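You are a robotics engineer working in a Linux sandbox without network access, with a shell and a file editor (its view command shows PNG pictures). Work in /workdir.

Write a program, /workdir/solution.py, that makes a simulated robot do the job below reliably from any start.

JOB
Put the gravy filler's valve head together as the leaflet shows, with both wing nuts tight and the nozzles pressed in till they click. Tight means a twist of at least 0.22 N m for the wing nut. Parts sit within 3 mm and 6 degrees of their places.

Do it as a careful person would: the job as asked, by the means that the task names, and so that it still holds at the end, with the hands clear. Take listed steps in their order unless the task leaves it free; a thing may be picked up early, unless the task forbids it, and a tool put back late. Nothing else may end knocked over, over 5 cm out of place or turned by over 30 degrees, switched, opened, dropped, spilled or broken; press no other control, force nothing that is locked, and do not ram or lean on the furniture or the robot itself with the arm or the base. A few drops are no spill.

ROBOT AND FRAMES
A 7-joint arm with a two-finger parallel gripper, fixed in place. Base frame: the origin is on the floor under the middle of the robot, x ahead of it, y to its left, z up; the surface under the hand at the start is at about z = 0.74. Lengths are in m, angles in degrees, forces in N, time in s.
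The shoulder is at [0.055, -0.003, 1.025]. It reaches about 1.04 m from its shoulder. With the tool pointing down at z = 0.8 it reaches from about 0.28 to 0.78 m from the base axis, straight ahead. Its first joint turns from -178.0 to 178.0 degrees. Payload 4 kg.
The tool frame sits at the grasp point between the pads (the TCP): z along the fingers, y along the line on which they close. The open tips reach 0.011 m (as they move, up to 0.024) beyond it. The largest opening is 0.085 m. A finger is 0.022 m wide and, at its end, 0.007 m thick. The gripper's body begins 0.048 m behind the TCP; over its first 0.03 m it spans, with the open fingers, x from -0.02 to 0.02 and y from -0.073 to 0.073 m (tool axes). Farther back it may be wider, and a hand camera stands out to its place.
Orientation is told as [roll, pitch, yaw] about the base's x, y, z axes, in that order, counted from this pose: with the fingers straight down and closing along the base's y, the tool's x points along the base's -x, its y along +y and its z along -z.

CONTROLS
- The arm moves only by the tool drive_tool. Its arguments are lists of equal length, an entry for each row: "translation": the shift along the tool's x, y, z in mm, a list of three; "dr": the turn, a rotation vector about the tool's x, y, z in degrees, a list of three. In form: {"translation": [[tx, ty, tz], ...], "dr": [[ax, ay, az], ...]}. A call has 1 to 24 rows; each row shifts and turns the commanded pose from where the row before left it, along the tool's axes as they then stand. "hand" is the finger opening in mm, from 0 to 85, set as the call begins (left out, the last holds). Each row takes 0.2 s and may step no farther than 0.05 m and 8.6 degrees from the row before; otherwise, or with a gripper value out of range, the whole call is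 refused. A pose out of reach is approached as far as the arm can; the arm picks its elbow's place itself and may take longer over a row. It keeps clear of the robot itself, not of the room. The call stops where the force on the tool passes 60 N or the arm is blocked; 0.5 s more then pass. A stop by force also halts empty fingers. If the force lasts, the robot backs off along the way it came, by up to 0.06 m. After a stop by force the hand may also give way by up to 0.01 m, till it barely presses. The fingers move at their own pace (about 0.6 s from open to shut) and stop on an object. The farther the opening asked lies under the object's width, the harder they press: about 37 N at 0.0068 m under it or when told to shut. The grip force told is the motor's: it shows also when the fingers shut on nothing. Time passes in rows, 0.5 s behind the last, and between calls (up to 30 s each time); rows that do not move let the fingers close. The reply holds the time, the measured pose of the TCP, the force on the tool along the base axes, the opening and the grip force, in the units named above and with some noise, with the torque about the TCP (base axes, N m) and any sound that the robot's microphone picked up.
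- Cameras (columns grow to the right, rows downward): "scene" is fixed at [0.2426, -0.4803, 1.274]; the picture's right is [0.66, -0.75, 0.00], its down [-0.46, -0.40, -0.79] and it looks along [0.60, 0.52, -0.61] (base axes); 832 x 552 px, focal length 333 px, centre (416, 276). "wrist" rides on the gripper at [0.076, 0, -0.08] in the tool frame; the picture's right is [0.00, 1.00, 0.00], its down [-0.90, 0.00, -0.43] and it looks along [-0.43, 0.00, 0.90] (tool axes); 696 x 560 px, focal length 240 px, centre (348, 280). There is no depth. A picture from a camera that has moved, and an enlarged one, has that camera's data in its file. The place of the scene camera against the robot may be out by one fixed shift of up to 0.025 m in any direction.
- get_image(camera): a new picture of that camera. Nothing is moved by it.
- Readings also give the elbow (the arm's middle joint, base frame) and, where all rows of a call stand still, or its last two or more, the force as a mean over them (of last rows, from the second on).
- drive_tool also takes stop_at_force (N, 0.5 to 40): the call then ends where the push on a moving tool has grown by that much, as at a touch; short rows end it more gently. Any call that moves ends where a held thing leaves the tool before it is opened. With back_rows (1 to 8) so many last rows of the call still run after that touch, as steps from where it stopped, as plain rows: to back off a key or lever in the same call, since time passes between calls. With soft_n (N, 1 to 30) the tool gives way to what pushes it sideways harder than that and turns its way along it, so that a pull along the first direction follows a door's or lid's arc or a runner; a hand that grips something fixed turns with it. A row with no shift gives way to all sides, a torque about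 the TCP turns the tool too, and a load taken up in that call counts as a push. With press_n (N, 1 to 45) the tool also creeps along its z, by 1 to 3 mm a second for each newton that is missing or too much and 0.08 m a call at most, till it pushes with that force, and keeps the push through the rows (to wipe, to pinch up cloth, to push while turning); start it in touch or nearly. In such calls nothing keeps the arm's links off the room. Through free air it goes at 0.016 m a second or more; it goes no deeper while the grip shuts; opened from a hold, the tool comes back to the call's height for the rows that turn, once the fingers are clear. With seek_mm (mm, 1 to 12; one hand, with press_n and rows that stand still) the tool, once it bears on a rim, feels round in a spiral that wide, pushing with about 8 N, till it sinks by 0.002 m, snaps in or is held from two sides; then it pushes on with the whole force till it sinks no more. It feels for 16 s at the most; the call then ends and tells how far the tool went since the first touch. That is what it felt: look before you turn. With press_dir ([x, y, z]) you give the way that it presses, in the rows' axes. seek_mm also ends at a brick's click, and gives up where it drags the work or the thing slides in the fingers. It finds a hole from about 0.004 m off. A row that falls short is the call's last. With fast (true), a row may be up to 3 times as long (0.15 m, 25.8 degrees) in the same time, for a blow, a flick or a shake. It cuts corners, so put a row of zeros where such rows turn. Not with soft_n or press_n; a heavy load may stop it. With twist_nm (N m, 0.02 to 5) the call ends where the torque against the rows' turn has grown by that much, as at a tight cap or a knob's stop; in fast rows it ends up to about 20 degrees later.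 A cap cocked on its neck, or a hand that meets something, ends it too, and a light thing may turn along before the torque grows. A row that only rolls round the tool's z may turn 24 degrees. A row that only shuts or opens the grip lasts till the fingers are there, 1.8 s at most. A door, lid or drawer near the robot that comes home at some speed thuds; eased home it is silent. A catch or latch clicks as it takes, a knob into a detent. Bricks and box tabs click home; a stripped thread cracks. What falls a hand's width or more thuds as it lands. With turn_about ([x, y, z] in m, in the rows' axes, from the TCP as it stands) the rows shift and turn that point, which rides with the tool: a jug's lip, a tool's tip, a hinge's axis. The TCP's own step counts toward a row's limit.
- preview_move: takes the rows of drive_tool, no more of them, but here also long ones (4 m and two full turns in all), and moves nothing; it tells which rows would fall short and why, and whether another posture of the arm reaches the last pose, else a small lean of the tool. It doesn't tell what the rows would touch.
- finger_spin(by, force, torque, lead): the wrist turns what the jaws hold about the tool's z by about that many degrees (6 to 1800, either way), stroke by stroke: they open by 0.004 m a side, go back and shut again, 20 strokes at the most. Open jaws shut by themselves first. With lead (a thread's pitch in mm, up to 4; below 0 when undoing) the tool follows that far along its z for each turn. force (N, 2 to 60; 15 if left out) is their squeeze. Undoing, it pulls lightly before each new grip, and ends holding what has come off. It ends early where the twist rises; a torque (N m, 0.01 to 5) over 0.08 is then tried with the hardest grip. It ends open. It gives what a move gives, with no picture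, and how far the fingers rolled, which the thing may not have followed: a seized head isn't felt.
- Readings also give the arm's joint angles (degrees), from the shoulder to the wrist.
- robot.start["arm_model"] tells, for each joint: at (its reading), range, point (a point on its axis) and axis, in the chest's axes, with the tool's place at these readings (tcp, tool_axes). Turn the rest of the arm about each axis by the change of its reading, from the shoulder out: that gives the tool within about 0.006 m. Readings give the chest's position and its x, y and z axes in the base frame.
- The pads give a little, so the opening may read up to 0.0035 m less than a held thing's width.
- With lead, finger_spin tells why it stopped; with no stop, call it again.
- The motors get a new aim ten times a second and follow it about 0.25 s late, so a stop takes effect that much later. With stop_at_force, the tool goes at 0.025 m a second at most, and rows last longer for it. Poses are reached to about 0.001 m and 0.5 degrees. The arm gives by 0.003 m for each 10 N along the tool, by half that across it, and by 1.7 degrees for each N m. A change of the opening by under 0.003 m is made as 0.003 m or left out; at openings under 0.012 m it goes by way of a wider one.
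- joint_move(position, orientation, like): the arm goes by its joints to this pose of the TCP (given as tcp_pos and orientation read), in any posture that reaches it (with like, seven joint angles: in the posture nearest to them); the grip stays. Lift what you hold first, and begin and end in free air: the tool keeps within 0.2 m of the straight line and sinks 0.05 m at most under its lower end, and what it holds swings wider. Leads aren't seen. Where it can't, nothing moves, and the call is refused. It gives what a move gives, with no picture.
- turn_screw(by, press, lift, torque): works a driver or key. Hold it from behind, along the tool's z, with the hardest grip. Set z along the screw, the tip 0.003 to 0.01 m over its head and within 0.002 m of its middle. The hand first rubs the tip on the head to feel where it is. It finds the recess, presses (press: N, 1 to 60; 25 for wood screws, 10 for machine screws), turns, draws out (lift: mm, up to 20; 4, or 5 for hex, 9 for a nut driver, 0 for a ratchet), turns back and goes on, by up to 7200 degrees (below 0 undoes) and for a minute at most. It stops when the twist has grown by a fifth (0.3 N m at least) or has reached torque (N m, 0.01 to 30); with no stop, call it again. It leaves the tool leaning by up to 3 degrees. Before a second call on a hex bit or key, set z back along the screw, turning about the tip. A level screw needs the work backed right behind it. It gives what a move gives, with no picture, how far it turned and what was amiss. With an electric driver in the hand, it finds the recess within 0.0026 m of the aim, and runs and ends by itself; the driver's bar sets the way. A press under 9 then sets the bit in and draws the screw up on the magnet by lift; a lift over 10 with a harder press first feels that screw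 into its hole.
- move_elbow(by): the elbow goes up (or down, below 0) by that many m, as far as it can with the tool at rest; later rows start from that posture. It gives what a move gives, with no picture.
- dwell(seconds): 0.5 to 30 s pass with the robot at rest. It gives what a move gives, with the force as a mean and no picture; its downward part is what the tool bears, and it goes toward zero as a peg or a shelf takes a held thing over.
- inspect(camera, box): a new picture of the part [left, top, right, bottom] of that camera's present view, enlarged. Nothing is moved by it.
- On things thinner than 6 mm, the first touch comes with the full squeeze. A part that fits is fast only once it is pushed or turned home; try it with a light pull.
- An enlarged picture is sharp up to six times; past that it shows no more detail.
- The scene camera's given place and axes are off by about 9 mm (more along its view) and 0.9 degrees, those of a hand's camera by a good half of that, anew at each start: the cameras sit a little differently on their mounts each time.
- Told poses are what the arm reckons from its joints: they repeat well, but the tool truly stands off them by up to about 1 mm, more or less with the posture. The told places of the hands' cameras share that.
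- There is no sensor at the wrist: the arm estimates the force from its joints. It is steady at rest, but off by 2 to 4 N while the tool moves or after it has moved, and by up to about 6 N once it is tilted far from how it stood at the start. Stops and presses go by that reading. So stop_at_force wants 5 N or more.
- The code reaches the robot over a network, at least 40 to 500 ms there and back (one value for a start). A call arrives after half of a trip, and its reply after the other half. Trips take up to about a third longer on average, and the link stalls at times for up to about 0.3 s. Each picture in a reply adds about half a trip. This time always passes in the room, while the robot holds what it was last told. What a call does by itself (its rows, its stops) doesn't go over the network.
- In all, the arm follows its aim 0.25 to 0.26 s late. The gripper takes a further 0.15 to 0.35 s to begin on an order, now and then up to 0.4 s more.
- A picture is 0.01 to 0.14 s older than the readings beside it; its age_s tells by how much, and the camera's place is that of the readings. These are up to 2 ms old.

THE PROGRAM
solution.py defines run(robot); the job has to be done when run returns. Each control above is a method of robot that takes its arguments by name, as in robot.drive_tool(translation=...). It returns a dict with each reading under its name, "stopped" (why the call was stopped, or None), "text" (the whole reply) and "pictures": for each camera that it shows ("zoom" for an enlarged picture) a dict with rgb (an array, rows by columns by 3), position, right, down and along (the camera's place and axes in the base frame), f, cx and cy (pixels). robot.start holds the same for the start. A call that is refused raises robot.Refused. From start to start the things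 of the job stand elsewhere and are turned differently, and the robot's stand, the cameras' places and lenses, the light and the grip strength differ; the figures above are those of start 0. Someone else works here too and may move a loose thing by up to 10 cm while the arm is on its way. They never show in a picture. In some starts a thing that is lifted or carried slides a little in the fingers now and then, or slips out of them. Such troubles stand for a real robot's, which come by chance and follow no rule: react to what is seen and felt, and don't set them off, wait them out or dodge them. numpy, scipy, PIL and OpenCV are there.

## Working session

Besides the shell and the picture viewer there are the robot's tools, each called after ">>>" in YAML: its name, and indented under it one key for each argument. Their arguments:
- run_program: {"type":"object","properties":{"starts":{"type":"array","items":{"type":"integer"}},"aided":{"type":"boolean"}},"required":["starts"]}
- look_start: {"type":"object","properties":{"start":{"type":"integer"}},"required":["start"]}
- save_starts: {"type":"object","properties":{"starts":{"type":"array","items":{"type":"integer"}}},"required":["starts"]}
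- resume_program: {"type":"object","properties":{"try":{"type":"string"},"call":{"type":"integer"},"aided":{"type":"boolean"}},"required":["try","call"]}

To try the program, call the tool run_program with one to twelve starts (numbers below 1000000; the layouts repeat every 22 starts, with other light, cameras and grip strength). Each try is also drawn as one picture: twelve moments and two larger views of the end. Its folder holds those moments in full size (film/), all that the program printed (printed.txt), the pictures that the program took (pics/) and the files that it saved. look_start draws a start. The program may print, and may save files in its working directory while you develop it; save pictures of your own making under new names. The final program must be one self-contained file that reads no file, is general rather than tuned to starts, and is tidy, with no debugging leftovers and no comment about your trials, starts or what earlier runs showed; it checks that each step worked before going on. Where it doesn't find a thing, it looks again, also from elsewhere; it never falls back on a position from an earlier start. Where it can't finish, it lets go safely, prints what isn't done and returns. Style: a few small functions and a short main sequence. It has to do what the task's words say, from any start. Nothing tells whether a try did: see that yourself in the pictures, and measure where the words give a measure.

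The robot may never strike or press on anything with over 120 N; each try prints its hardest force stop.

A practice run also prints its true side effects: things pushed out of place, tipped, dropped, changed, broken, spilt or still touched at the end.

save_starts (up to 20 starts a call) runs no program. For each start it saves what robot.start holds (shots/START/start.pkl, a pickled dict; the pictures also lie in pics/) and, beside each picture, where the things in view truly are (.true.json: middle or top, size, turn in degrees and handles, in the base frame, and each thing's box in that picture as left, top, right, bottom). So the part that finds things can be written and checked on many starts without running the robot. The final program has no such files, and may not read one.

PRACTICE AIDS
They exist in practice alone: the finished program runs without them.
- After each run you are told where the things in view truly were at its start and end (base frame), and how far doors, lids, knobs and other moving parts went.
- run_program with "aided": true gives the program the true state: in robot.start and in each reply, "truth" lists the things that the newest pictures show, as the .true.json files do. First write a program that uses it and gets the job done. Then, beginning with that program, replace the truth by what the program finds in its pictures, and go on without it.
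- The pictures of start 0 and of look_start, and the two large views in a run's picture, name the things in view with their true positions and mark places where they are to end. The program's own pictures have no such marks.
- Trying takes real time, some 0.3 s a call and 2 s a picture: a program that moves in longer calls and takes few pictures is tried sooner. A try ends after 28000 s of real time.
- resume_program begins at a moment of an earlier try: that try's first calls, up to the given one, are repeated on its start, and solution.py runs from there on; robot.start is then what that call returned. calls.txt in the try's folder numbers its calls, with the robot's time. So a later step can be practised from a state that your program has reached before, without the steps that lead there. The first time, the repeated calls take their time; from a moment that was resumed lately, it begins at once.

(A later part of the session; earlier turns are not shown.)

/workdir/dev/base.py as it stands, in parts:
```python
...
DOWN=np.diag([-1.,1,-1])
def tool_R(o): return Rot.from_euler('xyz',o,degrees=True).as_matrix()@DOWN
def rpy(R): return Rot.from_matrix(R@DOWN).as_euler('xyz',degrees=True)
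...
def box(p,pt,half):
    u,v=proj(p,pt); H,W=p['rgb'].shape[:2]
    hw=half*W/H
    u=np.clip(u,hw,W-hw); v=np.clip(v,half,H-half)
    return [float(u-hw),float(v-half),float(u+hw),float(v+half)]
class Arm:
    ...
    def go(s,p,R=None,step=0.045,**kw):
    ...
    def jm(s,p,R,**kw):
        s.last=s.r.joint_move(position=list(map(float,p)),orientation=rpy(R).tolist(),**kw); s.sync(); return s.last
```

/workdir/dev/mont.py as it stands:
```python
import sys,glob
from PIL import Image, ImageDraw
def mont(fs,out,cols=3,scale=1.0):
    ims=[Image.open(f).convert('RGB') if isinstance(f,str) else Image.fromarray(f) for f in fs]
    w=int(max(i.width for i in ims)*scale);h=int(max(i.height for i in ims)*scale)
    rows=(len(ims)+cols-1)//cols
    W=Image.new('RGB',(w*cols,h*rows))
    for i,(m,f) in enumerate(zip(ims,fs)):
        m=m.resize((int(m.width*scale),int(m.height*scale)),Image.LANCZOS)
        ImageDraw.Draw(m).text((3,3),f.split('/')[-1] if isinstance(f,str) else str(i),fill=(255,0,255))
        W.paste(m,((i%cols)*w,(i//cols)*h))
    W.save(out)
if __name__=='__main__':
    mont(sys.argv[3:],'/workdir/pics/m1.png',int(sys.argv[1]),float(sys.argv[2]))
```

View /workdir/pics/m1.png

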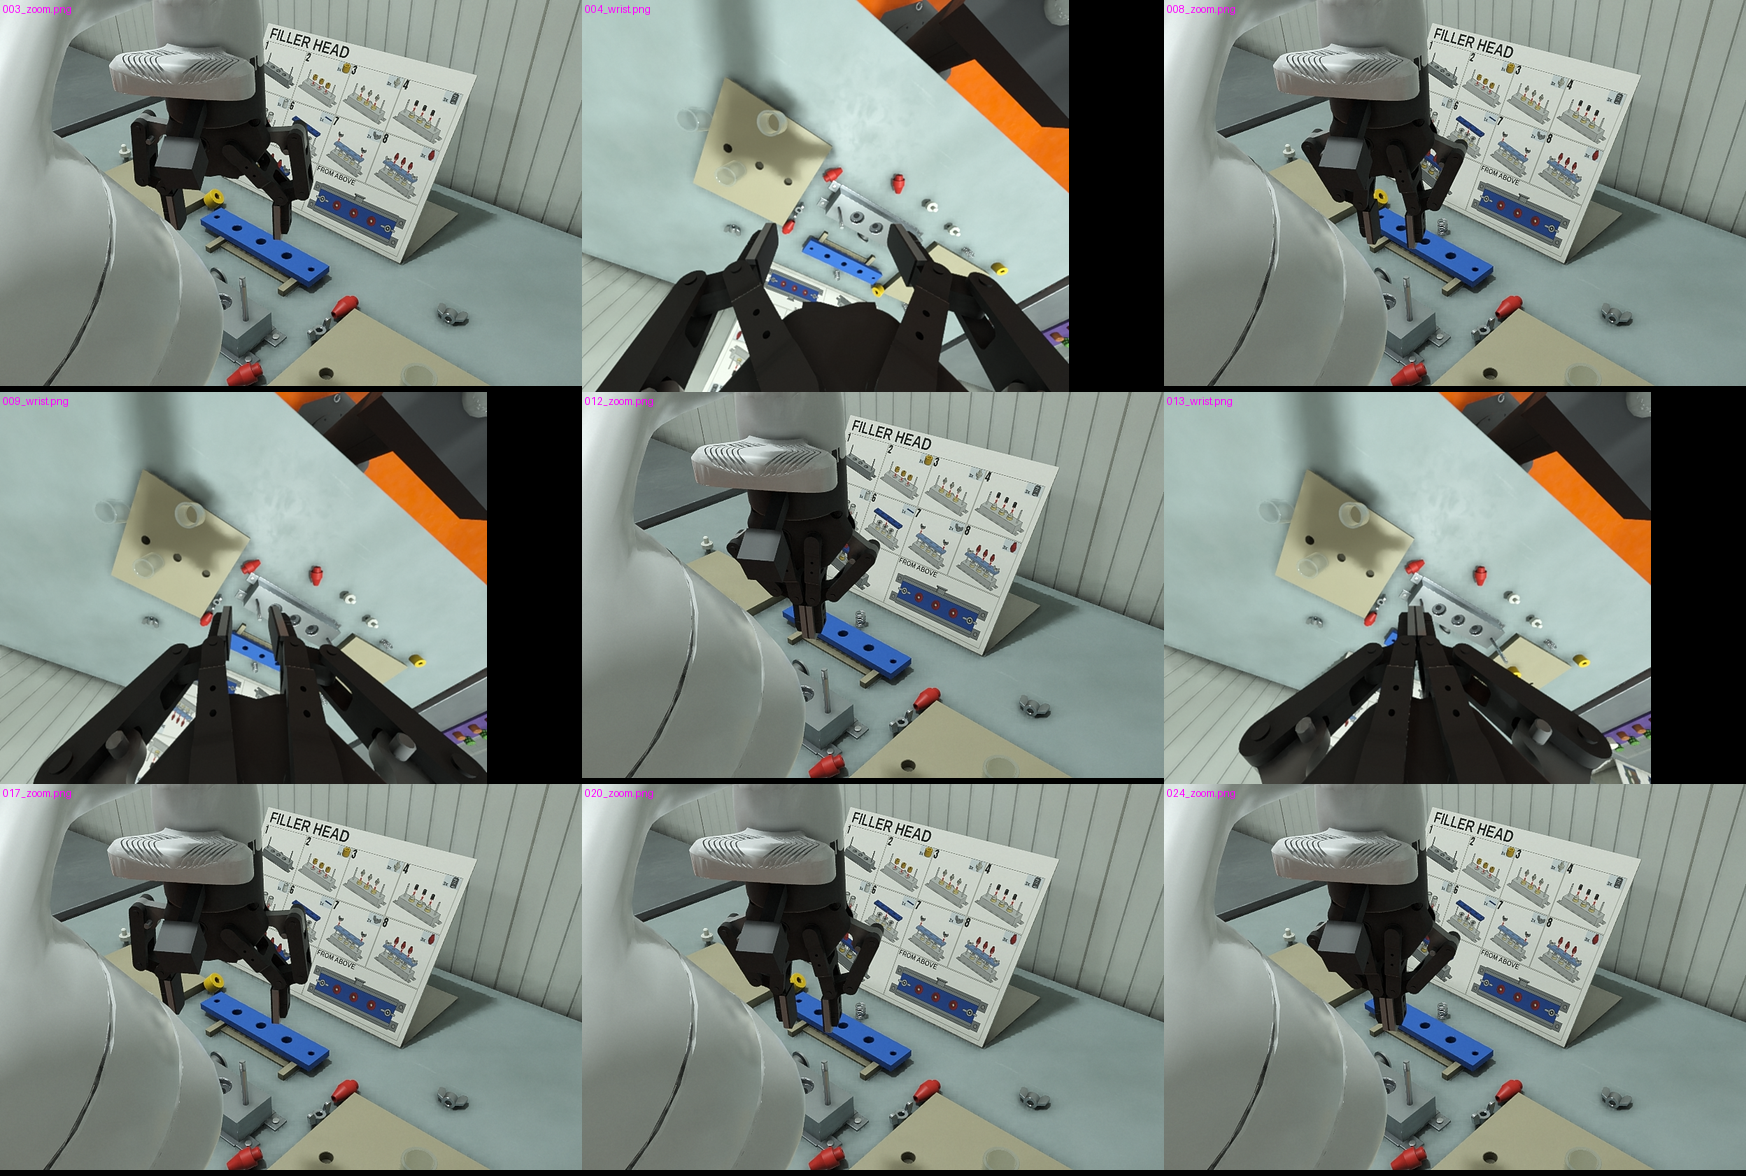

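```bash
cd /workdir; python3 - <<'E'
import pickle,numpy as np
np.set_printoptions(precision=4,suppress=True,linewidth=200)
for i in range(26):
    s=pickle.load(open(f'shots/{i}/start.pkl','rb'))
    p=s['pictures'];m=s['arm_model']
    print(i,s['tcp_pos'],s['orientation'],s['chest position'],np.array(s['chest axes'])[0],m['point'][0],m['point'][1],np.round(s['joint angles']),'| sc',p['scene']['position'],p['scene']['f'],p['scene']['rgb'].shape,'wr',p['wrist']['position']-s['tcp_pos'],p['wrist']['along'],p['wrist']['f'],p['wrist']['rgb'].shape)
print(m['range'])
E
python3 dev/mont.py 3 0.8 $(for i in 7 8 9 10 11 12 13 14 15; do echo shots/$i/pics/000_scene.png; done)
```

```text
0 [0.3689, 0.0741, 1.136] [0.0, 0.0, 0.0] [-0.0001, -0.0, 1.0247] [1. 0. 0.] [0.06, 0.0, -0.1284] [0.0555, -0.0029, 0.0] [-58.  18. -94.  88.  18.  93. 145.] | sc [ 0.2426 -0.4803  1.274 ] 332.7 (552, 832, 3) wr [-0.076   0.0001  0.0803] [ 0.4284  0.0013 -0.9036] 240.0 (560, 696, 3)
1 [0.3861, -0.2498, 1.1204] [0.0, -0.2, -0.1] [-0.0001, 0.0, 1.0247] [ 1.     -0.0004  0.    ] [0.06, 0.0, -0.1284] [0.0585, -0.0052, 0.0] [ -16.   14.   29.   78.   -7.   89. -136.] | sc [0.4091 0.6285 1.4274] 317.5 (552, 832, 3) wr [-0.0772  0.0005  0.0819] [ 0.4316 -0.0016 -0.9021] 240.0 (560, 696, 3)
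2 [0.4828, -0.2495, 1.039] [-0.1, 0.0, 0.1] [-0.0002, 0.0, 1.025] [ 1.     -0.0004  0.    ] [0.06, 0.0, -0.1284] [0.0592, -0.0053, 0.0] [  -8.   28.   37.   76.  -16.   82. -136.] | sc [0.4158 0.6288 1.43  ] 377.0 (552, 832, 3) wr [-0.0765  0.0007  0.0821] [ 0.4289  0.     -0.9034] 240.0 (560, 696, 3)
3 [0.4568, 0.053, 1.0611] [0.0, 0.0, -0.1] [0.0002, 0.0002, 1.0246] [ 1.     -0.0004  0.    ] [0.06, 0.0, -0.1284] [0.0569, -0.0044, 0.0] [-36.  24. -64.  88.  21.  82. 151.] | sc [ 0.0558 -0.4767  1.4279] 336.4 (552, 832, 3) wr [-0.0768  0.0006  0.0819] [ 0.4307 -0.0008 -0.9025] 240.0 (560, 696, 3)
4 [0.4449, -0.1155, 1.1346] [0.0, 0.0, 0.0] [0.0001, -0.0002, 1.0247] [ 1.     -0.0004  0.    ] [0.06, 0.0, -0.1284] [0.0607, -0.0053, 0.0] [   8.   13.   32.   77.   -7.   92. -156.] | sc [ 0.4149 -0.4767  1.2713] 316.7 (552, 832, 3) wr [-0.0771  0.0005  0.0821] [ 0.431  -0.0005 -0.9023] 240.0 (560, 696, 3)
5 [0.3825, -0.3388, 1.0496] [0.0, 0.0, -0.1] [-0.0001, 0.0003, 1.0249] [ 1.     -0.0004  0.    ] [0.06, 0.0, -0.1284] [0.0571, -0.0045, 0.0] [ -33.   22.   21.   79.   -8.   80. -126.] | sc [ 0.0674 -0.6299  1.2702] 364.3 (552, 832, 3) wr [-0.0771 -0.0002  0.0816] [ 0.4312 -0.0018 -0.9023] 240.0 (560, 696, 3)
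6 [0.5126, 0.1796, 1.0871] [0.0, 0.0, 0.0] [0.0, -0.0001, 1.0247] [ 1.     -0.0004  0.    ] [0.06, 0.0, -0.1284] [0.0603, -0.0054, 0.0] [  4.  27. -32.  67.  14.  89. 148.] | sc [ 0.2419 -0.4805  1.2732] 329.5 (552, 832, 3) wr [-0.0766 -0.0005  0.0821] [ 0.4297 -0.0005 -0.9031] 240.0 (560, 696, 3)
7 [0.3121, 0.3376, 1.0893] [0.0, 0.0, 0.2] [0.0, -0.0, 1.0248] [1. 0. 0.] [0.06, 0.0, -0.1284] [0.0643, -0.0032, 0.0] [ 54.  15.   1.  81.  -0.  84. 127.] | sc [0.4089 0.4799 1.2663] 349.8 (552, 832, 3) wr [-0.0769  0.0001  0.082 ] [ 0.4299  0.0006 -0.9029] 240.0 (560, 696, 3)
8 [0.3526, -0.3066, 1.0936] [0.0, 0.0, 0.0] [0.0001, -0.0, 1.0249] [ 1.     -0.0004  0.    ] [0.06, 0.0, -0.1284] [0.0567, -0.0043, 0.0] [ -38.   15.   12.   80.   -3.   85. -130.] | sc [0.3966 0.4755 1.2685] 278.8 (552, 832, 3) wr [-0.0774  0.0004  0.0819] [ 0.4293 -0.0007 -0.9032] 240.0 (560, 696, 3)
9 [0.4592, -0.0328, 1.1198] [0.0, -0.1, -0.1] [-0.0001, 0.0001, 1.0247] [1. 0. 0.] [0.06, 0.0, -0.1284] [0.0645, 0.003, 0.0] [124. -41.  78.  81.  42. 104. 143.] | sc [0.4095 0.479  1.4271] 413.6 (552, 832, 3) wr [-0.077  -0.0001  0.0816] [ 0.432   0.0012 -0.9019] 240.0 (560, 696, 3)
10 [0.4621, 0.1522, 1.0743] [-0.2, 0.0, 0.0] [-0.0, -0.0001, 1.0247] [ 1.     -0.0004  0.    ] [0.06, 0.0, -0.1284] [0.0591, -0.0053, 0.0] [-10.  22. -46.  81.  16.  84. 145.] | sc [ 0.4035 -0.4789  1.4259] 356.9 (552, 832, 3) wr [-0.0775  0.0003  0.0818] [ 0.4302 -0.0023 -0.9027] 240.0 (560, 696, 3)
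11 [0.4569, -0.0512, 1.107] [0.1, -0.1, -0.1] [0.0001, -0.0002, 1.0247] [ 1.     -0.0004  0.    ] [0.06, 0.0, -0.1284] [0.0613, -0.0052, 0.0] [  14.   12.   27.   83.   -6.   86. -166.] | sc [ 0.3905 -0.6257  1.2697] 293.6 (552, 832, 3) wr [-0.0769 -0.0006  0.0817] [ 0.4311 -0.0015 -0.9023] 240.0 (560, 696, 3)
12 [0.2635, -0.4103, 1.0362] [0.0, 0.0, 0.1] [0.0, 0.0001, 1.0249] [1.     0.0004 0.    ] [0.06, 0.0, -0.1284] [0.0552, -0.0024, 0.0] [ -64.   21.    0.   82.   -0.   77. -116.] | sc [ 0.3932 -0.6432  1.4205] 330.4 (552, 832, 3) wr [-0.077   0.0005  0.0823] [ 0.4298 -0.0009 -0.9029] 240.0 (560, 696, 3)
13 [0.5046, 0.0354, 1.0281] [0.0, 0.0, 0.0] [-0.0, 0.0, 1.0249] [ 1.     -0.0004  0.    ] [0.06, 0.0, -0.1284] [0.0569, -0.0044, 0.0] [-34.  34. -67.  84.  32.  82. 147.] | sc [ 0.2243 -0.6192  1.2756] 346.8 (552, 832, 3) wr [-0.0765  0.0002  0.0819] [ 0.4306 -0.0005 -0.9026] 240.0 (560, 696, 3)
14 [0.5126, 0.181, 1.0891] [0.1, 0.0, -0.1] [0.0002, -0.0, 1.0248] [ 1.     -0.0004  0.    ] [0.06, 0.0, -0.1284] [0.06, -0.0054, 0.0] [  0.  29. -39.  66.  18.  90. 145.] | sc [0.2365 0.6236 1.2757] 340.7 (552, 832, 3) wr [-0.0765  0.0003  0.082 ] [ 0.4307  0.     -0.9025] 240.0 (560, 696, 3)
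15 [0.4302, 0.1247, 1.0447] [0.0, 0.0, -0.1] [-0.0, -0.0001, 1.0248] [ 1.     -0.0004  0.    ] [0.06, 0.0, -0.1284] [0.0585, -0.0052, 0.0] [-16.  17. -45.  92.  12.  76. 149.] | sc [ 0.0804 -0.4999  1.4346] 299.8 (552, 832, 3) wr [-0.0771  0.0005  0.0822] [ 0.4306 -0.0022 -0.9025] 240.0 (560, 696, 3)
16 [0.4472, 0.106, 1.0901] [-0.1, 0.0, 0.0] [0.0002, 0.0001, 1.0249] [ 1.     -0.0004  0.    ] [0.06, 0.0, -0.1284] [0.0573, -0.0047, 0.0] [-30.  25. -69.  83.  23.  88. 142.] | sc [ 0.4225 -0.6333  1.4316] 315.0 (552, 832, 3) wr [-0.0772 -0.0001  0.0821] [ 0.431  -0.0009 -0.9024] 240.0 (560, 696, 3)
17 [0.3752, 0.0255, 1.1241] [0.0, 0.0, -0.1] [-0.0, 0.0001, 1.0249] [ 1.     -0.0004  0.    ] [0.06, 0.0, -0.1284] [0.0652, 0.0015, 0.0] [106. -23.  74.  94.  22.  93. 148.] | sc [0.2475 0.6391 1.4335] 313.7 (552, 832, 3) wr [-0.0763  0.      0.0817] [ 0.4298 -0.0009 -0.903 ] 240.0 (560, 696, 3)
18 [0.4394, -0.3199, 1.0721] [-0.1, 0.0, 0.1] [0.0, 0.0, 1.0249] [ 1.     -0.0004  0.    ] [0.06, 0.0, -0.1284] [0.0574, -0.0047, 0.0] [ -29.   26.   19.   69.   -8.   86. -133.] | sc [0.3976 0.6195 1.2749] 345.3 (552, 832, 3) wr [-0.077  -0.0003  0.082 ] [ 0.4309 -0.0014 -0.9024] 240.0 (560, 696, 3)
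19 [0.449, -0.0989, 1.1072] [0.0, 0.0, -0.1] [0.0, 0.0001, 1.0247] [ 1.     -0.0004  0.    ] [0.06, 0.0, -0.1284] [0.0599, -0.0054, 0.0] [  -1.   12.   17.   82.   -4.   86. -162.] | sc [0.2362 0.6318 1.4281] 323.0 (552, 832, 3) wr [-0.0772 -0.0002  0.0822] [ 0.43    0.0011 -0.9028] 240.0 (560, 696, 3)
20 [0.3282, 0.2909, 1.1192] [0.0, -0.1, 0.0] [0.0001, -0.0002, 1.0249] [ 1.     -0.0004  0.    ] [0.06, 0.0, -0.1284] [0.064, -0.0036, 0.0] [ 48.  11.   1.  80.  -0.  88. 133.] | sc [ 0.2363 -0.4781  1.4309] 383.8 (552, 832, 3) wr [-0.077   0.0004  0.0818] [ 0.4304  0.0011 -0.9027] 240.0 (560, 696, 3)
21 [0.2259, 0.3525, 1.0304] [0.0, 0.0, 0.0] [-0.0, -0.0001, 1.0246] [1. 0. 0.] [0.06, 0.0, -0.1284] [0.0648, -0.0024, 0.0] [ 63.  12.  -2.  95.   0.  72. 115.] | sc [0.2316 0.6294 1.2676] 393.7 (552, 832, 3) wr [-0.0773  0.      0.0816] [ 0.431  -0.0011 -0.9024] 240.0 (560, 696, 3)
22 [0.4322, -0.1569, 1.0982] [0.0, 0.0, 0.0] [0.0, 0.0001, 1.0248] [1. 0. 0.] [0.06, 0.0, -0.1284] [0.0604, -0.0054, 0.0] [   5.   14.   36.   84.   -8.   86. -148.] | sc [0.4097 0.4767 1.2689] 278.8 (552, 832, 3) wr [-0.0768  0.0005  0.0819] [ 0.4308  0.0006 -0.9025] 240.0 (560, 696, 3)
23 [0.3932, 0.2369, 1.1199] [0.1, 0.0, 0.0] [-0.0001, -0.0001, 1.0247] [ 1.     -0.0004  0.    ] [0.06, 0.0, -0.1284] [0.0624, -0.0048, 0.0] [ 27.  14. -11.  78.   2.  89. 142.] | sc [ 0.2382 -0.4741  1.2764] 327.4 (552, 832, 3) wr [-0.0763  0.0001  0.0817] [ 0.4302  0.0006 -0.9027] 240.0 (560, 696, 3)
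24 [0.4494, -0.0955, 1.0557] [0.0, 0.1, 0.0] [-0.0, -0.0, 1.0248] [ 1.     -0.0004  0.    ] [0.06, 0.0, -0.1284] [0.061, -0.0053, 0.0] [  11.   14.   32.   91.   -8.   78. -158.] | sc [0.3942 0.6326 1.424 ] 295.3 (552, 832, 3) wr [-0.0769  0.0002  0.0822] [ 0.4275  0.002  -0.904 ] 240.0 (560, 696, 3)
25 [0.471, 0.0986, 1.0289] [0.0, 0.0, -0.1] [0.0001, 0.0002, 1.0248] [ 1.     -0.0004  0.    ] [0.06, 0.0, -0.1284] [0.0575, -0.0048, 0.0] [-28.  29. -64.  88.  27.  79. 141.] | sc [ 0.2398 -0.6276  1.4339] 420.0 (552, 832, 3) wr [-0.0773 -0.0001  0.0819] [ 0.4301  0.0029 -0.9028] 240.0 (560, 696, 3)
[[-175.0, 175.0], [-126.0, 126.0], [-175.0, 175.0], [2.0, 145.0], [-175.0, 175.0], [-117.0, 117.0], [-175.0, 175.0]]
```

View /workdir/pics/m1.png

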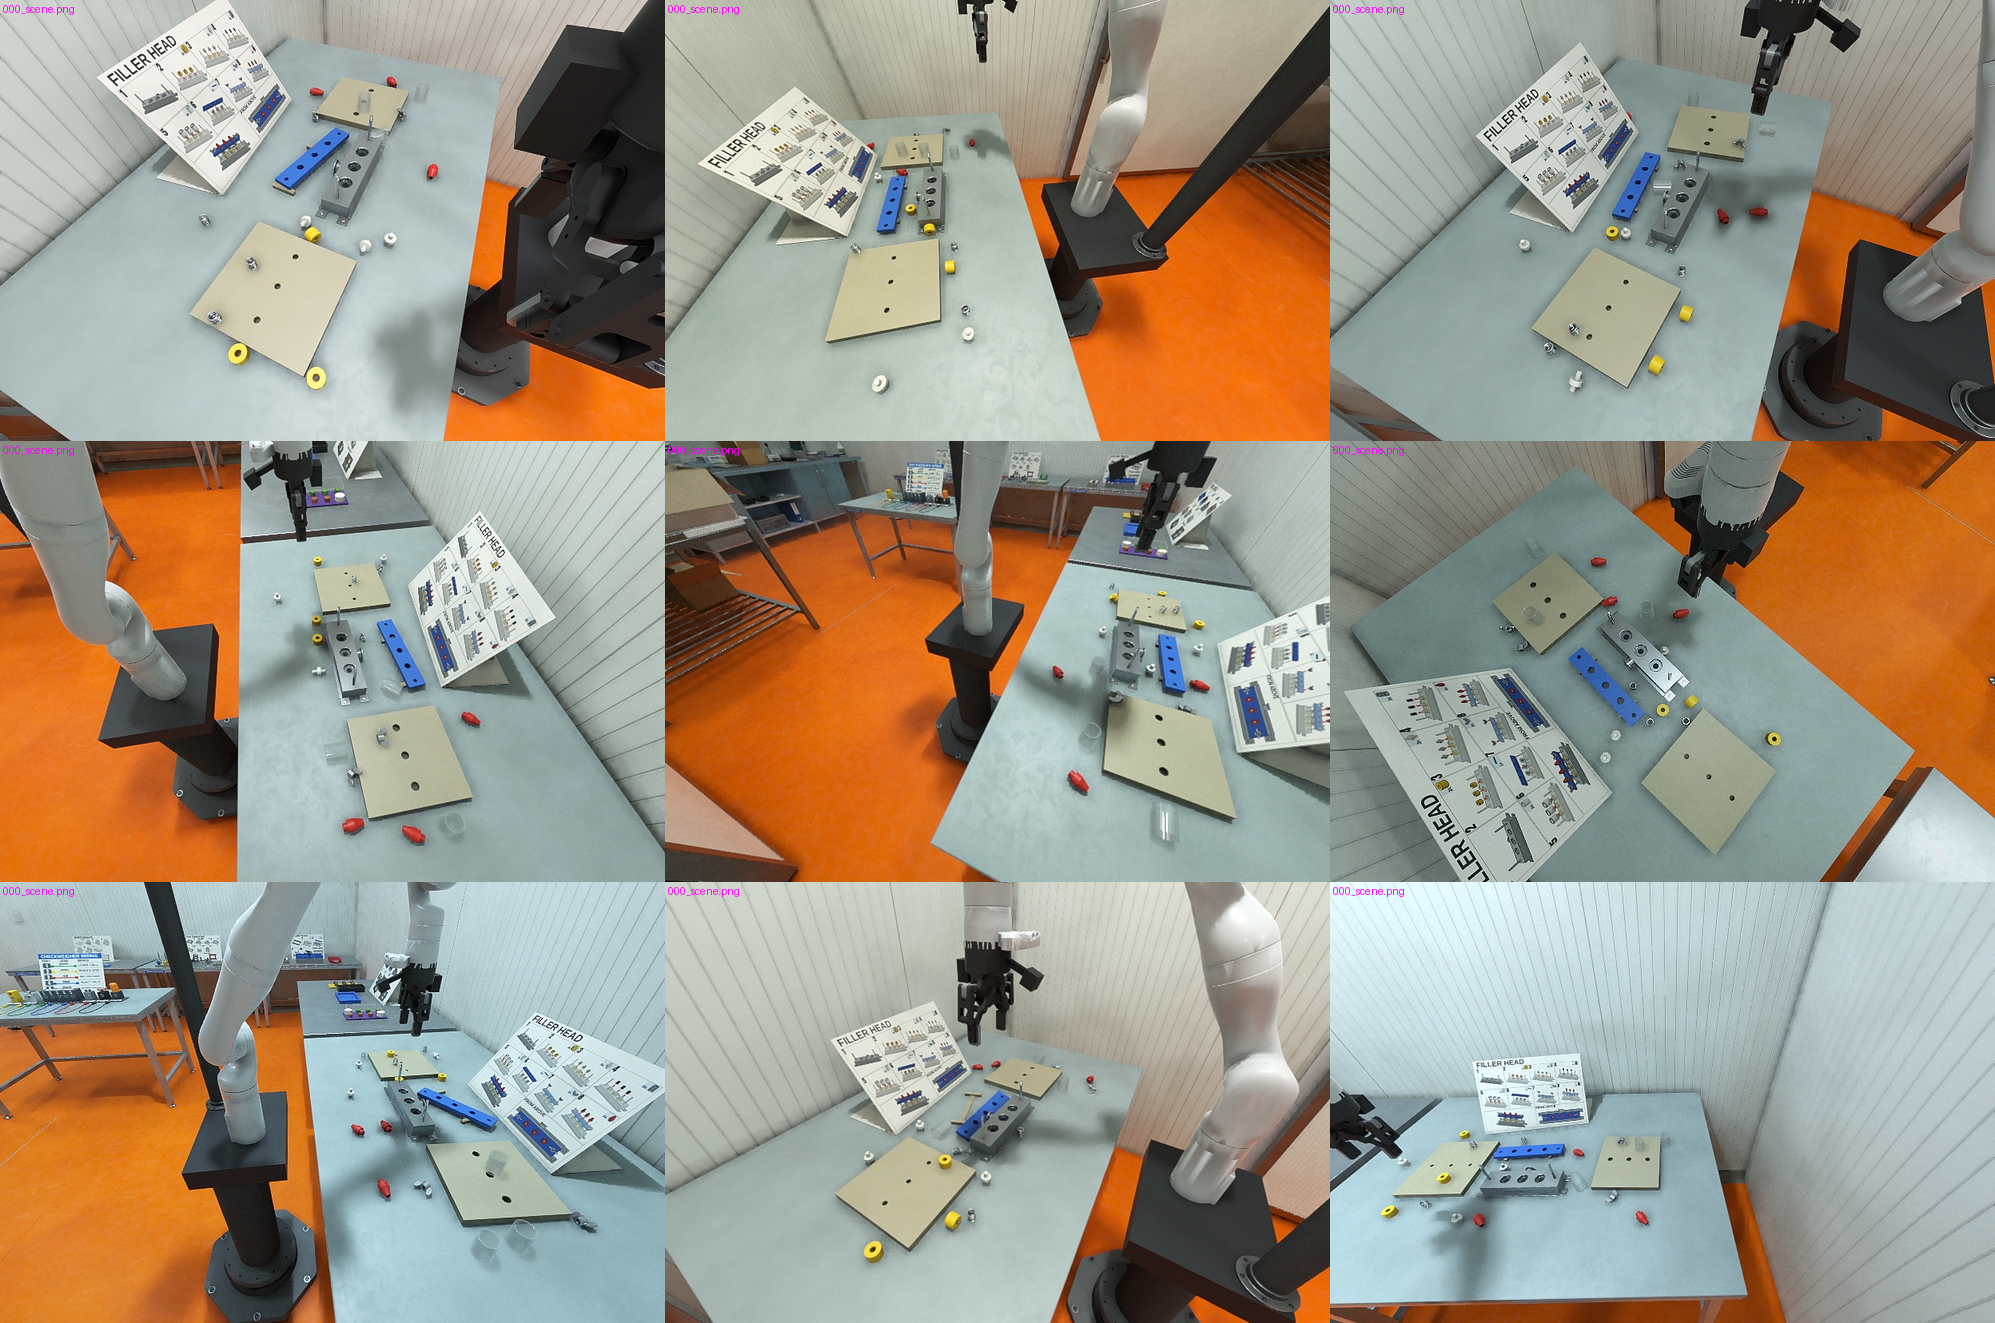

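```bash
cd /workdir; python3 - <<'E'
import json
for i in (0,22,1,23,2,24,3,25):
    T={}
    for c in ('scene','wrist'):
        for t in json.load(open(f'/workdir/shots/{i}/pics/000_{c}.true.json'))['things']:
            T[(t['name'],tuple(t['centre']))]=t
    print(i,len(T),' | '.join(f"{t['name'][:3] if t['name'][0]!='v' else 'seat'} {t['centre'][0]:.3f},{t['centre'][1]:.3f} t{t['tilt']} y{t['yaw']:.0f}" for t in list(T.values())[::2]))
E
python3 dev/mont.py 3 0.8 $(for i in 16 17 18 19 20 21 22 23 24; do echo shots/$i/pics/000_scene.png; done)
```

```text
0 16 seat 0.616,0.265 t0 y89 | seat 0.744,0.173 t46 y67 | pop 0.461,0.184 t0 y-74 | spr 0.771,0.318 t0 y102 | spr 0.761,0.029 t0 y95 | sig 0.540,-0.429 t0 y62 | hea 0.701,0.013 t0 y89 | win 0.618,-0.175 t0 y-5
22 16 seat 0.616,0.265 t0 y89 | seat 0.744,0.173 t46 y67 | pop 0.461,0.184 t0 y-74 | spr 0.771,0.318 t0 y102 | spr 0.761,0.029 t0 y95 | sig 0.540,-0.429 t0 y62 | hea 0.701,0.013 t0 y89 | win 0.618,-0.175 t0 y-5
1 16 seat 0.770,0.398 t0 y96 | seat 0.473,0.135 t0 y-153 | pop 0.419,0.179 t0 y-41 | spr 0.661,0.536 t0 y-17 | spr 0.548,0.357 t0 y162 | sig 0.661,-0.158 t0 y-116 | hea 0.700,0.085 t0 y82 | win 0.557,-0.337 t90 y-9
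23 16 seat 0.770,0.398 t0 y96 | seat 0.473,0.135 t0 y-153 | pop 0.419,0.179 t0 y-41 | spr 0.661,0.536 t0 y-17 | spr 0.548,0.357 t0 y162 | sig 0.661,-0.158 t0 y-116 | hea 0.700,0.085 t0 y82 | win 0.557,-0.337 t90 y-9
2 16 seat 0.536,0.435 t0 y148 | seat 0.458,0.196 t0 y-76 | pop 0.670,0.561 t0 y-48 | spr 0.746,0.161 t0 y34 | spr 0.473,0.146 t0 y-151 | sig 0.572,-0.161 t0 y61 | hea 0.675,0.100 t0 y-90 | win 0.804,-0.269 t90 y-85
24 16 seat 0.536,0.435 t0 y148 | seat 0.458,0.196 t0 y-76 | pop 0.670,0.561 t0 y-48 | spr 0.746,0.161 t0 y34 | spr 0.473,0.146 t0 y-151 | sig 0.572,-0.161 t0 y61 | hea 0.675,0.100 t0 y-90 | win 0.804,-0.269 t90 y-85
3 16 seat 0.677,0.338 t0 y-76 | seat 0.579,0.276 t0 y-173 | pop 0.411,0.222 t0 y68 | spr 0.754,0.167 t0 y51 | spr 0.497,0.436 t0 y55 | sig 0.801,-0.301 t90 y-82 | hea 0.717,-0.010 t0 y-106 | win 0.477,-0.077 t90 y136
25 16 seat 0.677,0.338 t0 y-76 | seat 0.579,0.276 t0 y-173 | pop 0.411,0.222 t0 y68 | spr 0.754,0.167 t0 y51 | spr 0.497,0.436 t0 y55 | sig 0.801,-0.301 t90 y-82 | hea 0.717,-0.010 t0 y-106 | win 0.477,-0.077 t90 y136
```

View /workdir/pics/m1.png

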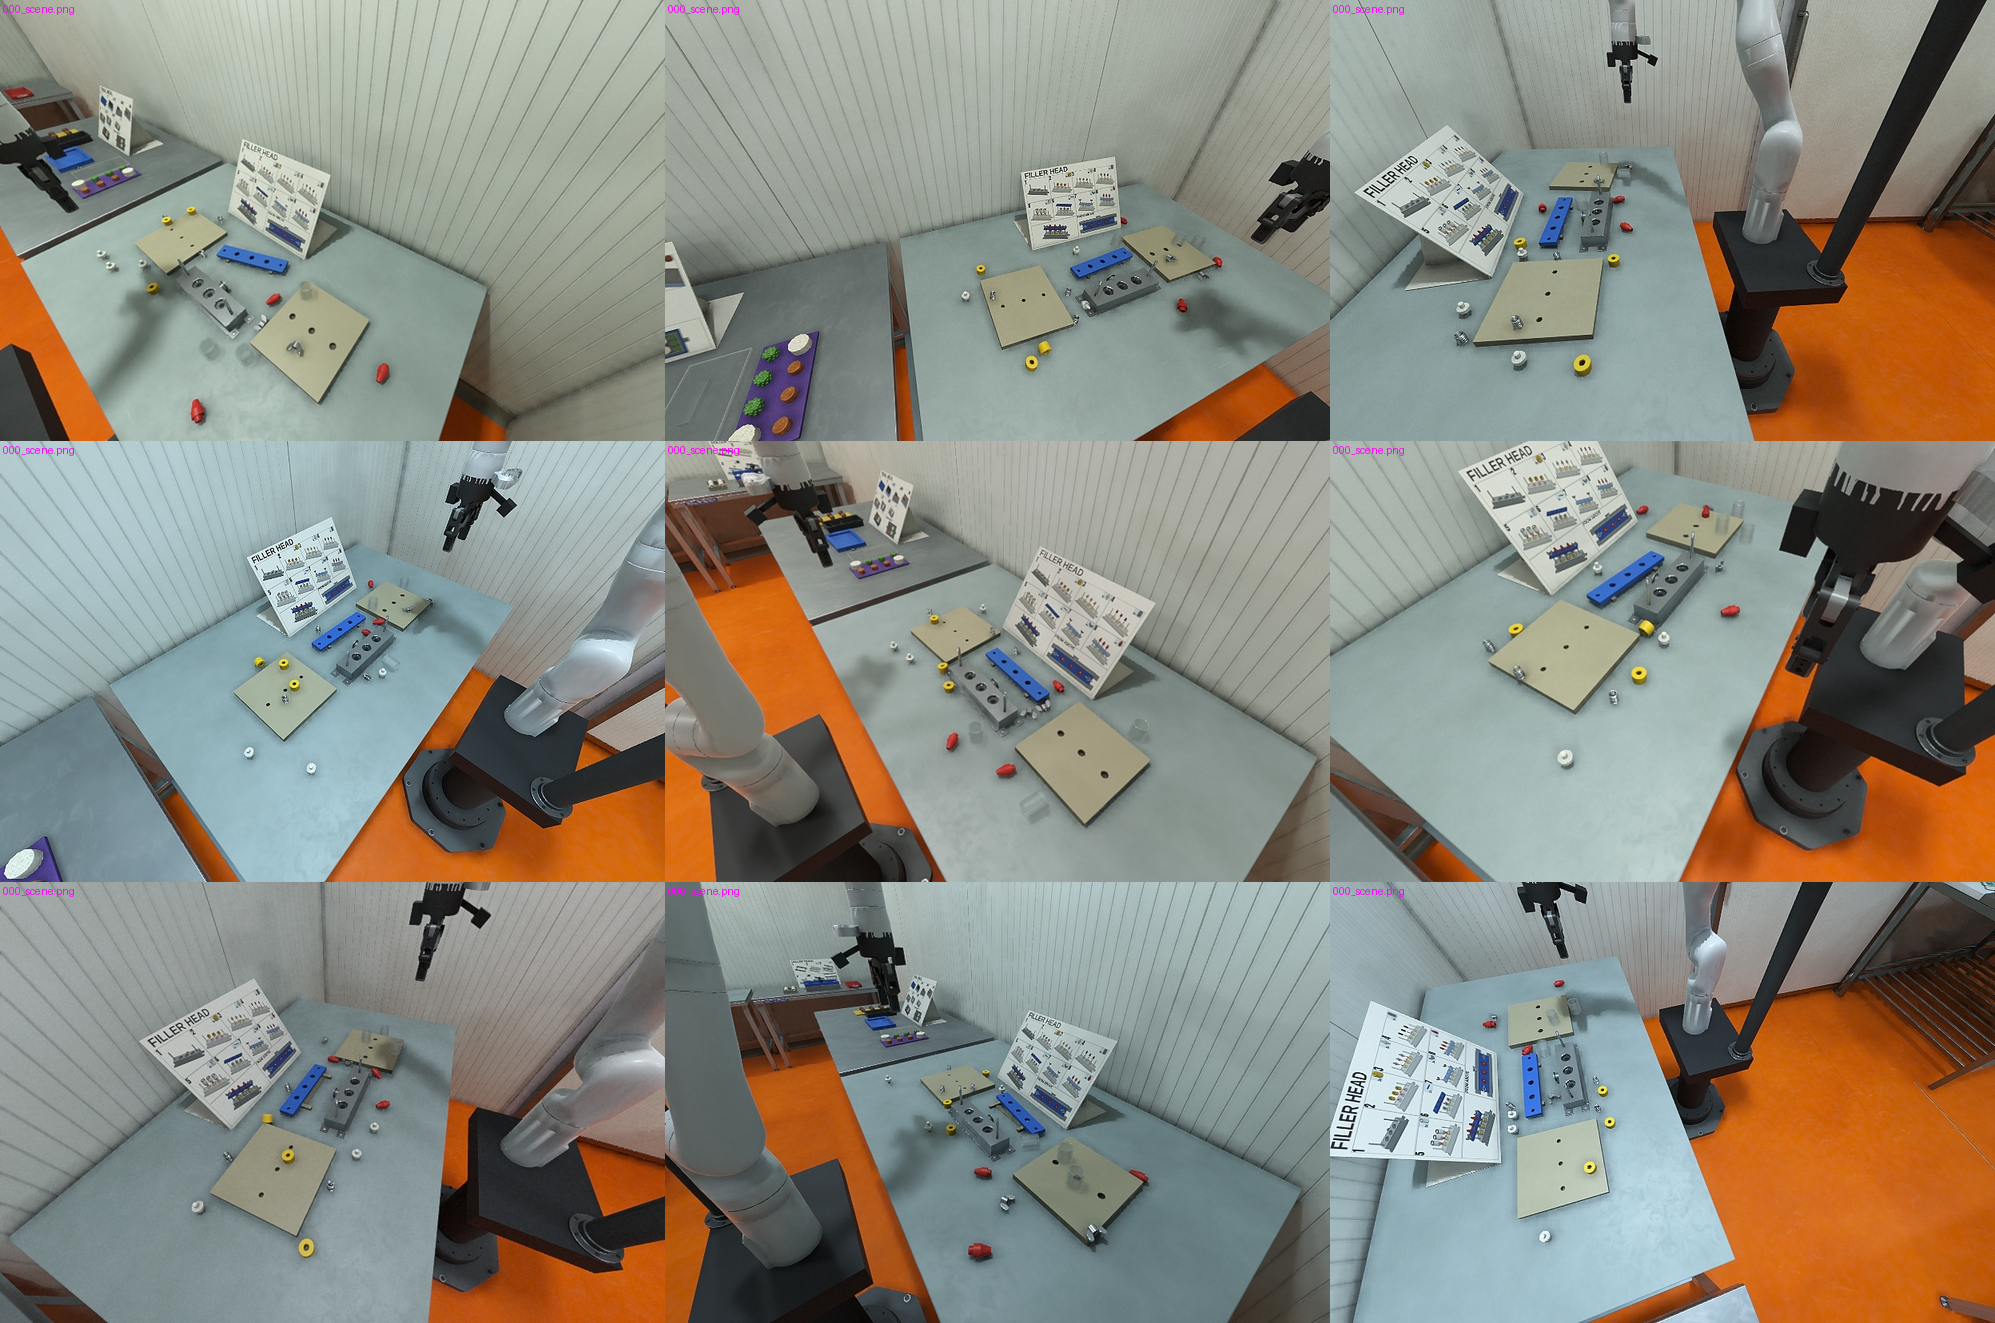

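```bash
cd /workdir; cat >> dev/base.py <<'E'

S=np.array([0.06,0,1.025]); L1,L2,L3=0.4208,0.3143,0.3095
LIM=np.array([[-175,175],[-126,126],[-175,175],[2,145],[-175,175],[-117,117],[-175,175.]])
def Rz(a): c,s=np.cos(a),np.sin(a); return np.array([[c,-s,0],[s,c,0],[0,0,1]])
def Ry(a): c,s=np.cos(a),np.sin(a); return np.array([[c,0,s],[0,1,0],[-s,0,c]])
def Rx(a): c,s=np.cos(a),np.sin(a); return np.array([[1,0,0],[0,c,-s],[0,s,c]])
def fk(q):
    q=np.radians(q); A=Rz(q[0])@Ry(q[1]); B=A@Rz(-q[2])@Ry(q[3]); C=B@Rz(-q[4])@Ry(q[5])@Rz(np.pi-q[6])
    return S+L1*A[:,2]+L2*B[:,2]+L3*C[:,2],C
def ik(p,R,psi=0):
    W=p-L3*R[:,2]-S; d=np.linalg.norm(W)
    if d>L1+L2-1e-3: return None
    u=W/d; up=np.array([0,0,1.])-u*u[2]; up/=np.linalg.norm(up); side=np.cross(u,up)
    a=(d*d+L1*L1-L2*L2)/(2*d); E=a*u+np.sqrt(max(L1*L1-a*a,0))*(up*np.cos(psi)+side*np.sin(psi))
    q1=np.arctan2(E[1],E[0]); q2=np.arccos(E[2]/L1); A=Rz(q1)@Ry(q2)
    f=A.T@(W-E)/L2; q3=-np.arctan2(f[1],f[0]); q4=np.arccos(np.clip(f[2],-1,1)); B=A@Rz(-q3)@Ry(q4)
    t=B.T@R[:,2]; q5=-np.arctan2(t[1],t[0]); q6=np.arccos(t[2])
    M=(B@Rz(-q5)@Ry(q6)).T@R; q7=np.pi-np.arctan2(M[1,0],M[0,0])
    return (np.degrees([q1,q2,q3,q4,q5,q6,q7])+180)%360-180
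def margin(q): return -99 if q is None else min((q-LIM[:,0]).min(),(LIM[:,1]-q).min())
def best_ik(p,R):
    c=[(min(margin(q),20)-abs(ps)*0.2,i,q) for i,ps in enumerate(range(-60,61,10)) for q in [ik(p,R,np.radians(ps))]]
    return max(c)[2]
CAM=np.array([0.0768,0,-0.082])
def grip_R(yaw,tilt):
    "yaw: heading of the tool's x (camera side); tilt>0 lifts the camera side"
    return Rz(np.radians(yaw+180))@Ry(np.radians(tilt))@DOWN
def aim(target,R,dist,ang=15):
    "TCP that puts target at dist from the camera, on the ray ang degrees from tool z toward -x"
    d=np.array([-np.sin(np.radians(ang)),0,np.cos(np.radians(ang))])
    return np.array(target)-R@(CAM+dist*d)
E
cat > solution.py <<'E'
import sys; sys.path.insert(0,'/workdir/dev')
from base import *
def run(robot):
    a=Arm(robot); sc=robot.start['pictures']['scene']; log=[]
    truth=robot.start['truth']; 
    def goto(p,R):
        q=best_ik(p,R)
        if margin(q)<3: print('unreach',p); return False
        a.jm(p,R,like=q.tolist()); print(np.round(q),a.last['joint angles'],a.last['time_s'],a.last['stopped']); return True
    def shot(tag,pt,half):
        r0=a.go(a.p)
        R=tool_R(r0['orientation']); p=np.array(r0['tcp_pos'])
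        cam=dict(position=p+R@CAM,right=R[:,1],down=R@[-.9026,0,-.4305],along=R@[-.4305,0,.9026],f=240,cx=348,cy=280,rgb=np.zeros((560,696,3)))
        r=robot.inspect(camera='wrist',box=box(cam,pt,half))
        log.append((tag,{k:v for k,v in r0.items() if k!='pictures'},r['pictures']['zoom'],r.get('truth')))
    # hand from the side
    P=sc['position']+0.42*sc['along']; P[2]=1.10
    d=P-sc['position']; hd=np.degrees(np.arctan2(d[1],d[0]))
    for yaw,hands in ((hd-90,(85,0)),(hd,(85,40,20,0))):
        goto(P,grip_R(yaw,0))
        for h in hands:
            r0=a.go(a.p,hand=h);r0=a.go(a.p)
            r=robot.inspect(camera='scene',box=box(sc,P+[0,0,0.07],110))
            log.append(('hand',{k:v for k,v in r0.items() if k!='pictures'},r['pictures']['zoom'],None))
    a.go(a.p,hand=85)
    B=np.array([0.555,0.0,0.78])
    for yaw,tilt in ((0,0),(90,0),(-90,0),(160,0),(0,35),(60,35),(-60,35),(0,-20)):
        R=grip_R(yaw,tilt)
        if goto(aim(B+[0.04,0,0],R,0.26,10),R): shot('body',B+[0.04,0,0],130)
    things=truth if isinstance(truth,list) else truth['things']
    for i in (0,2,4,7,9,10,13,14,15):
        t=things[i]; c=np.array(t['centre']); az=np.degrees(np.arctan2(c[1],c[0]))
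        for yaw,tilt in ((az,5),(az+40,40),(az-40,40)):
            R=grip_R(yaw,tilt); p=aim(c,R,0.2 if tilt<20 else 0.22,22)
            a.go(a.p+[0,0,max(0,0.93-a.p[2])])
            if goto(p+[0,0,0.06],R): a.go(p); shot(t['name'],c,47)
    pickle.dump(log,open('log.pkl','wb'))
E
python3 - <<'E'
import sys; sys.path.insert(0,'/workdir/dev')
from base import *
for i in (0,1,7,9):
    s=pickle.load(open(f'/workdir/shots/{i}/start.pkl','rb'))
    p,R=fk(s['joint angles']); print(p-s['tcp_pos'],rpy(R), ik(p,R))
print(grip_R(0,30))
E
```

```text
[ 0.017252   -0.00391385 -0.00379927] [-0.03898821  0.03357519 -0.00425163] [1.21733223e+01 2.66439367e+00 0.00000000e+00 8.80000000e+01
 3.10303279e-02 8.93766504e+01 1.67822089e+02]
[-0.00515614  0.00272882  0.00142219] [ 0.02014577 -0.17524811  0.02284042] [-3.76841248e+01  1.23612099e+01  0.00000000e+00  7.85000000e+01
 -1.23142337e-01  8.90124665e+01 -1.42291017e+02]
[ 0.00063673 -0.0011055   0.00054783] [0.02770237 0.0350439  0.19962535] [ 5.30574091e+01  1.48994041e+01  0.00000000e+00  8.10000000e+01
 -4.48992993e-02  8.40996744e+01  1.27146823e+02]
[-0.00242418 -0.01335214 -0.0081663 ] [ 0.04952088 -0.04270083 -0.10727941] [-6.67661370e+00  1.17031709e+01  0.00000000e+00  8.12000000e+01
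 -5.41522133e-02  8.70600754e+01 -1.73427887e+02]
[[ 8.66025404e-01 -1.22464680e-16  5.00000000e-01]
 [-1.06057524e-16 -1.00000000e+00 -6.12323400e-17]
 [ 5.00000000e-01  0.00000000e+00 -8.66025404e-01]]
```

>>> run_program:
  starts: [0]
  aided: true

```text
start 0: the program ran to its end; ended at 436 s after 176 calls; force stops 0; side effects: none; picture: runs/006_start0/film.png
truly, at the start (base frame, m): valve seat middle [0.616, 0.265, 0.769], turned 89.0 degrees; valve seat middle [0.486, 0.42, 0.751], turned -177.0 degrees; valve seat middle [0.744, 0.173, 0.758], turned 67.0 degrees; poppet middle [0.743, 0.445, 0.759], turned -62.0 degrees; poppet middle [0.461, 0.184, 0.759], turned -74.0 degrees; poppet middle [0.441, 0.084, 0.759], turned -107.0 degrees; spring middle [0.771, 0.318, 0.753], turned 102.0 degrees; spring middle [0.491, 0.286, 0.753], turned -49.0 degrees; spring middle [0.761, 0.029, 0.753], turned 95.0 degrees; sight tube middle [0.466, -0.301, 0.783], turned 147.0 degrees; sight tube middle [0.54, -0.429, 0.765], turned 62.0 degrees; sight tube middle [0.595, -0.334, 0.783], turned -101.0 degrees; head cover middle [0.701, 0.013, 0.758], turned 89.0 degrees; wing nut middle [0.766, -0.294, 0.749], turned 98.0 degrees; wing nut middle [0.618, -0.175, 0.752], turned -5.0 degrees; nozzle middle [0.676, -0.174, 0.752], turned 84.0 degrees
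truly, at the end (base frame, m): valve seat middle [0.616, 0.265, 0.769], turned 89.0 degrees; valve seat middle [0.486, 0.42, 0.751], turned -177.0 degrees; valve seat middle [0.744, 0.173, 0.758], turned 67.0 degrees; poppet middle [0.743, 0.445, 0.759], turned -62.0 degrees; poppet middle [0.461, 0.184, 0.759], turned -74.0 degrees; poppet middle [0.441, 0.084, 0.759], turned -107.0 degrees; spring middle [0.491, 0.286, 0.753], turned -49.0 degrees; spring middle [0.761, 0.029, 0.753], turned 95.0 degrees; sight tube middle [0.466, -0.301, 0.783], turned 147.0 degrees; sight tube middle [0.54, -0.429, 0.765], turned 62.0 degrees; sight tube middle [0.595, -0.334, 0.783], turned -101.0 degrees; head cover middle [0.701, 0.013, 0.758], turned 89.0 degrees; wing nut middle [0.766, -0.294, 0.749], turned 98.0 degrees; wing nut middle [0.618, -0.175, 0.752], turned -5.0 degrees; nozzle middle [0.676, -0.174, 0.752], turned 84.0 degrees; nozzle middle [0.44, -0.016, 0.752], turned 39.0 degrees
, 0.1, 109.2, 0.2] 122.6 None
[26. 42.  0. 67.  0. 67. -2.] [25.0, 41.8, -1.0, 66.5, 0.9, 66.8, -3.0] 127.8 None
[  3.  31.   0. 105. -61.  40. 108.] [2.4, 30.5, -0.4, 104.8, -60.0, 39.9, 106.8] 137.8 None
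[  49.   32.    0.  101.   58.   44. -108.] [49.9, 32.3, 1.2, 101.3, 56.7, 43.5, -107.2] 153.0 None
[14. 57.  0. 37.  0. 81. -1.] [14.1, 57.6, -0.2, 36.3, 0.4, 81.2, -1.2] 162.9 None
[ -5.  41.   0.  87. -54.  42.  96.] [-5.8, 40.6, -1.2, 86.9, -52.4, 42.2, 95.2] 172.2 None
[ 34.  42.   0.  85.  53.  45. -97.] [35.2, 41.3, 2.6, 85.3, 50.4, 43.5, -95.0] 186.1 None
[ 25.  21.   0. 106.   0.  48.  -3.] [24.8, 20.9, 0.0, 105.6, 0.5, 48.4, -3.4] 195.3 None
[-12.  17.   0. 134. -71.  41. 134.] [-12.6, 16.9, -1.0, 133.4, -69.7, 40.4, 133.1] 206.6 None
[  62.   20.    0.  129.   64.   45. -133.] [63.2, 19.6, 1.3, 128.8, 63.4, 44.7, -132.3] 224.4 None
[34. 30.  0. 91.  0. 53. -4.] [33.3, 30.2, -0.8, 91.4, 1.2, 53.4, -4.7] 235.1 None
[  5.  24.   0. 123. -72.  38. 126.] [3.2, 23.7, -1.9, 123.0, -70.3, 37.6, 125.2] 246.0 None
[  64.   26.    0.  118.   64.   43. -125.] [64.6, 26.3, 1.0, 117.9, 63.7, 43.0, -124.6] 262.9 None
[-37.  27.   0.  91.  -0.  57.   4.] [-37.5, 26.7, -1.0, 91.0, 0.4, 57.2, 3.6] 273.6 None
[-68.  22.   0. 118. -59.  46. 120.] [-68.8, 21.9, -0.6, 117.6, -58.8, 46.5, 119.7] 283.6 None
[  -7.   18.    0.  123.   65.   40. -119.] [-6.1, 18.4, 1.5, 123.1, 64.9, 39.7, -118.1] 300.1 None
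[-42.  46.   0.  59.  -0.  70.   4.] [-42.4, 45.9, -0.8, 59.1, 0.5, 70.0, 3.3] 311.1 None
[-65.  36.   0.  95. -55.  46. 105.] [-65.8, 35.9, -1.6, 95.1, -54.1, 45.2, 104.6] 320.6 None
[ -21.   33.    0.  101.   60.   39. -104.] [-20.5, 33.0, 0.7, 100.9, 59.5, 38.5, -103.3] 335.6 None
unreach [ 0.75583627 -0.29009904  0.91187942]
[-41.  49.   0.  71. -48.  48.  89.] [-41.3, 49.1, -1.4, 70.8, -46.4, 47.9, 87.8] 350.5 None
[ -5.  47.   0.  75.  49.  44. -88.] [-5.6, 47.4, 0.0, 74.5, 49.2, 44.3, -87.4] 363.6 None
[-18.  38.   0.  76.  -0.  60.   2.] [-18.0, 38.4, -1.0, 76.4, 0.8, 60.2, 1.1] 372.6 None
[-43.  31.   0. 108. -63.  42. 116.] [-43.9, 31.2, -1.3, 108.2, -61.6, 41.4, 115.6] 382.8 None
[   7.   30.    0.  111.   66.   39. -116.] [8.4, 29.7, 2.0, 111.2, 65.2, 37.8, -115.8] 398.7 None
[-16.  46.   0.  62.  -0.  68.   1.] [-16.1, 45.7, -0.3, 61.9, 0.2, 67.1, 1.5] 408.8 None
[-38.  36.   0.  99. -59.  42. 108.] [-39.3, 35.9, -1.4, 98.4, -57.7, 42.1, 107.1] 418.5 None
[   6.   35.    0.  101.   61.   40. -108.] [6.4, 34.6, 0.9, 100.9, 60.5, 39.2, -107.0] 433.6 None
```

```bash
cd /workdir; python3 - <<'E'
import sys; sys.path.insert(0,'/workdir/dev')
from base import *; from mont import mont
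L=pickle.load(open('runs/006_start0/log.pkl','rb'))
print([(i,l[0],l[1]['width']) for i,l in enumerate(L)])
mont([l[2]['rgb'] for l in L[:6]],'pics/m1.png',3,0.8)
mont([l[2]['rgb'] for l in L[6:14]],'pics/m2.png',4,0.7)
mont([l[2]['rgb'][80:480,148:548].copy() for l in L[14:]],'pics/m3.png',6,0.8)
E
```

```text
[(0, 'hand', 0.0853), (1, 'hand', 0.0), (2, 'hand', 0.0853), (3, 'hand', 0.0403), (4, 'hand', 0.0205), (5, 'hand', 0.0), (6, 'body', 0.0853), (7, 'body', 0.0853), (8, 'body', 0.0853), (9, 'body', 0.0853), (10, 'body', 0.0853), (11, 'body', 0.0853), (12, 'body', 0.0853), (13, 'body', 0.0853), (14, 'valve seat', 0.0853), (15, 'valve seat', 0.0853), (16, 'valve seat', 0.0853), (17, 'valve seat', 0.0853), (18, 'valve seat', 0.0853), (19, 'valve seat', 0.0853), (20, 'poppet', 0.0853), (21, 'poppet', 0.0853), (22, 'poppet', 0.0853), (23, 'spring', 0.0853), (24, 'spring', 0.0853), (25, 'spring', 0.0853), (26, 'sight tube', 0.0853), (27, 'sight tube', 0.0853), (28, 'sight tube', 0.0853), (29, 'sight tube', 0.0853), (30, 'sight tube', 0.0853), (31, 'sight tube', 0.0853), (32, 'wing nut', 0.0853), (33, 'wing nut', 0.0853), (34, 'wing nut', 0.0853), (35, 'wing nut', 0.0853), (36, 'wing nut', 0.0853), (37, 'nozzle', 0.0853), (38, 'nozzle', 0.0853), (39, 'nozzle', 0.0853)]
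```

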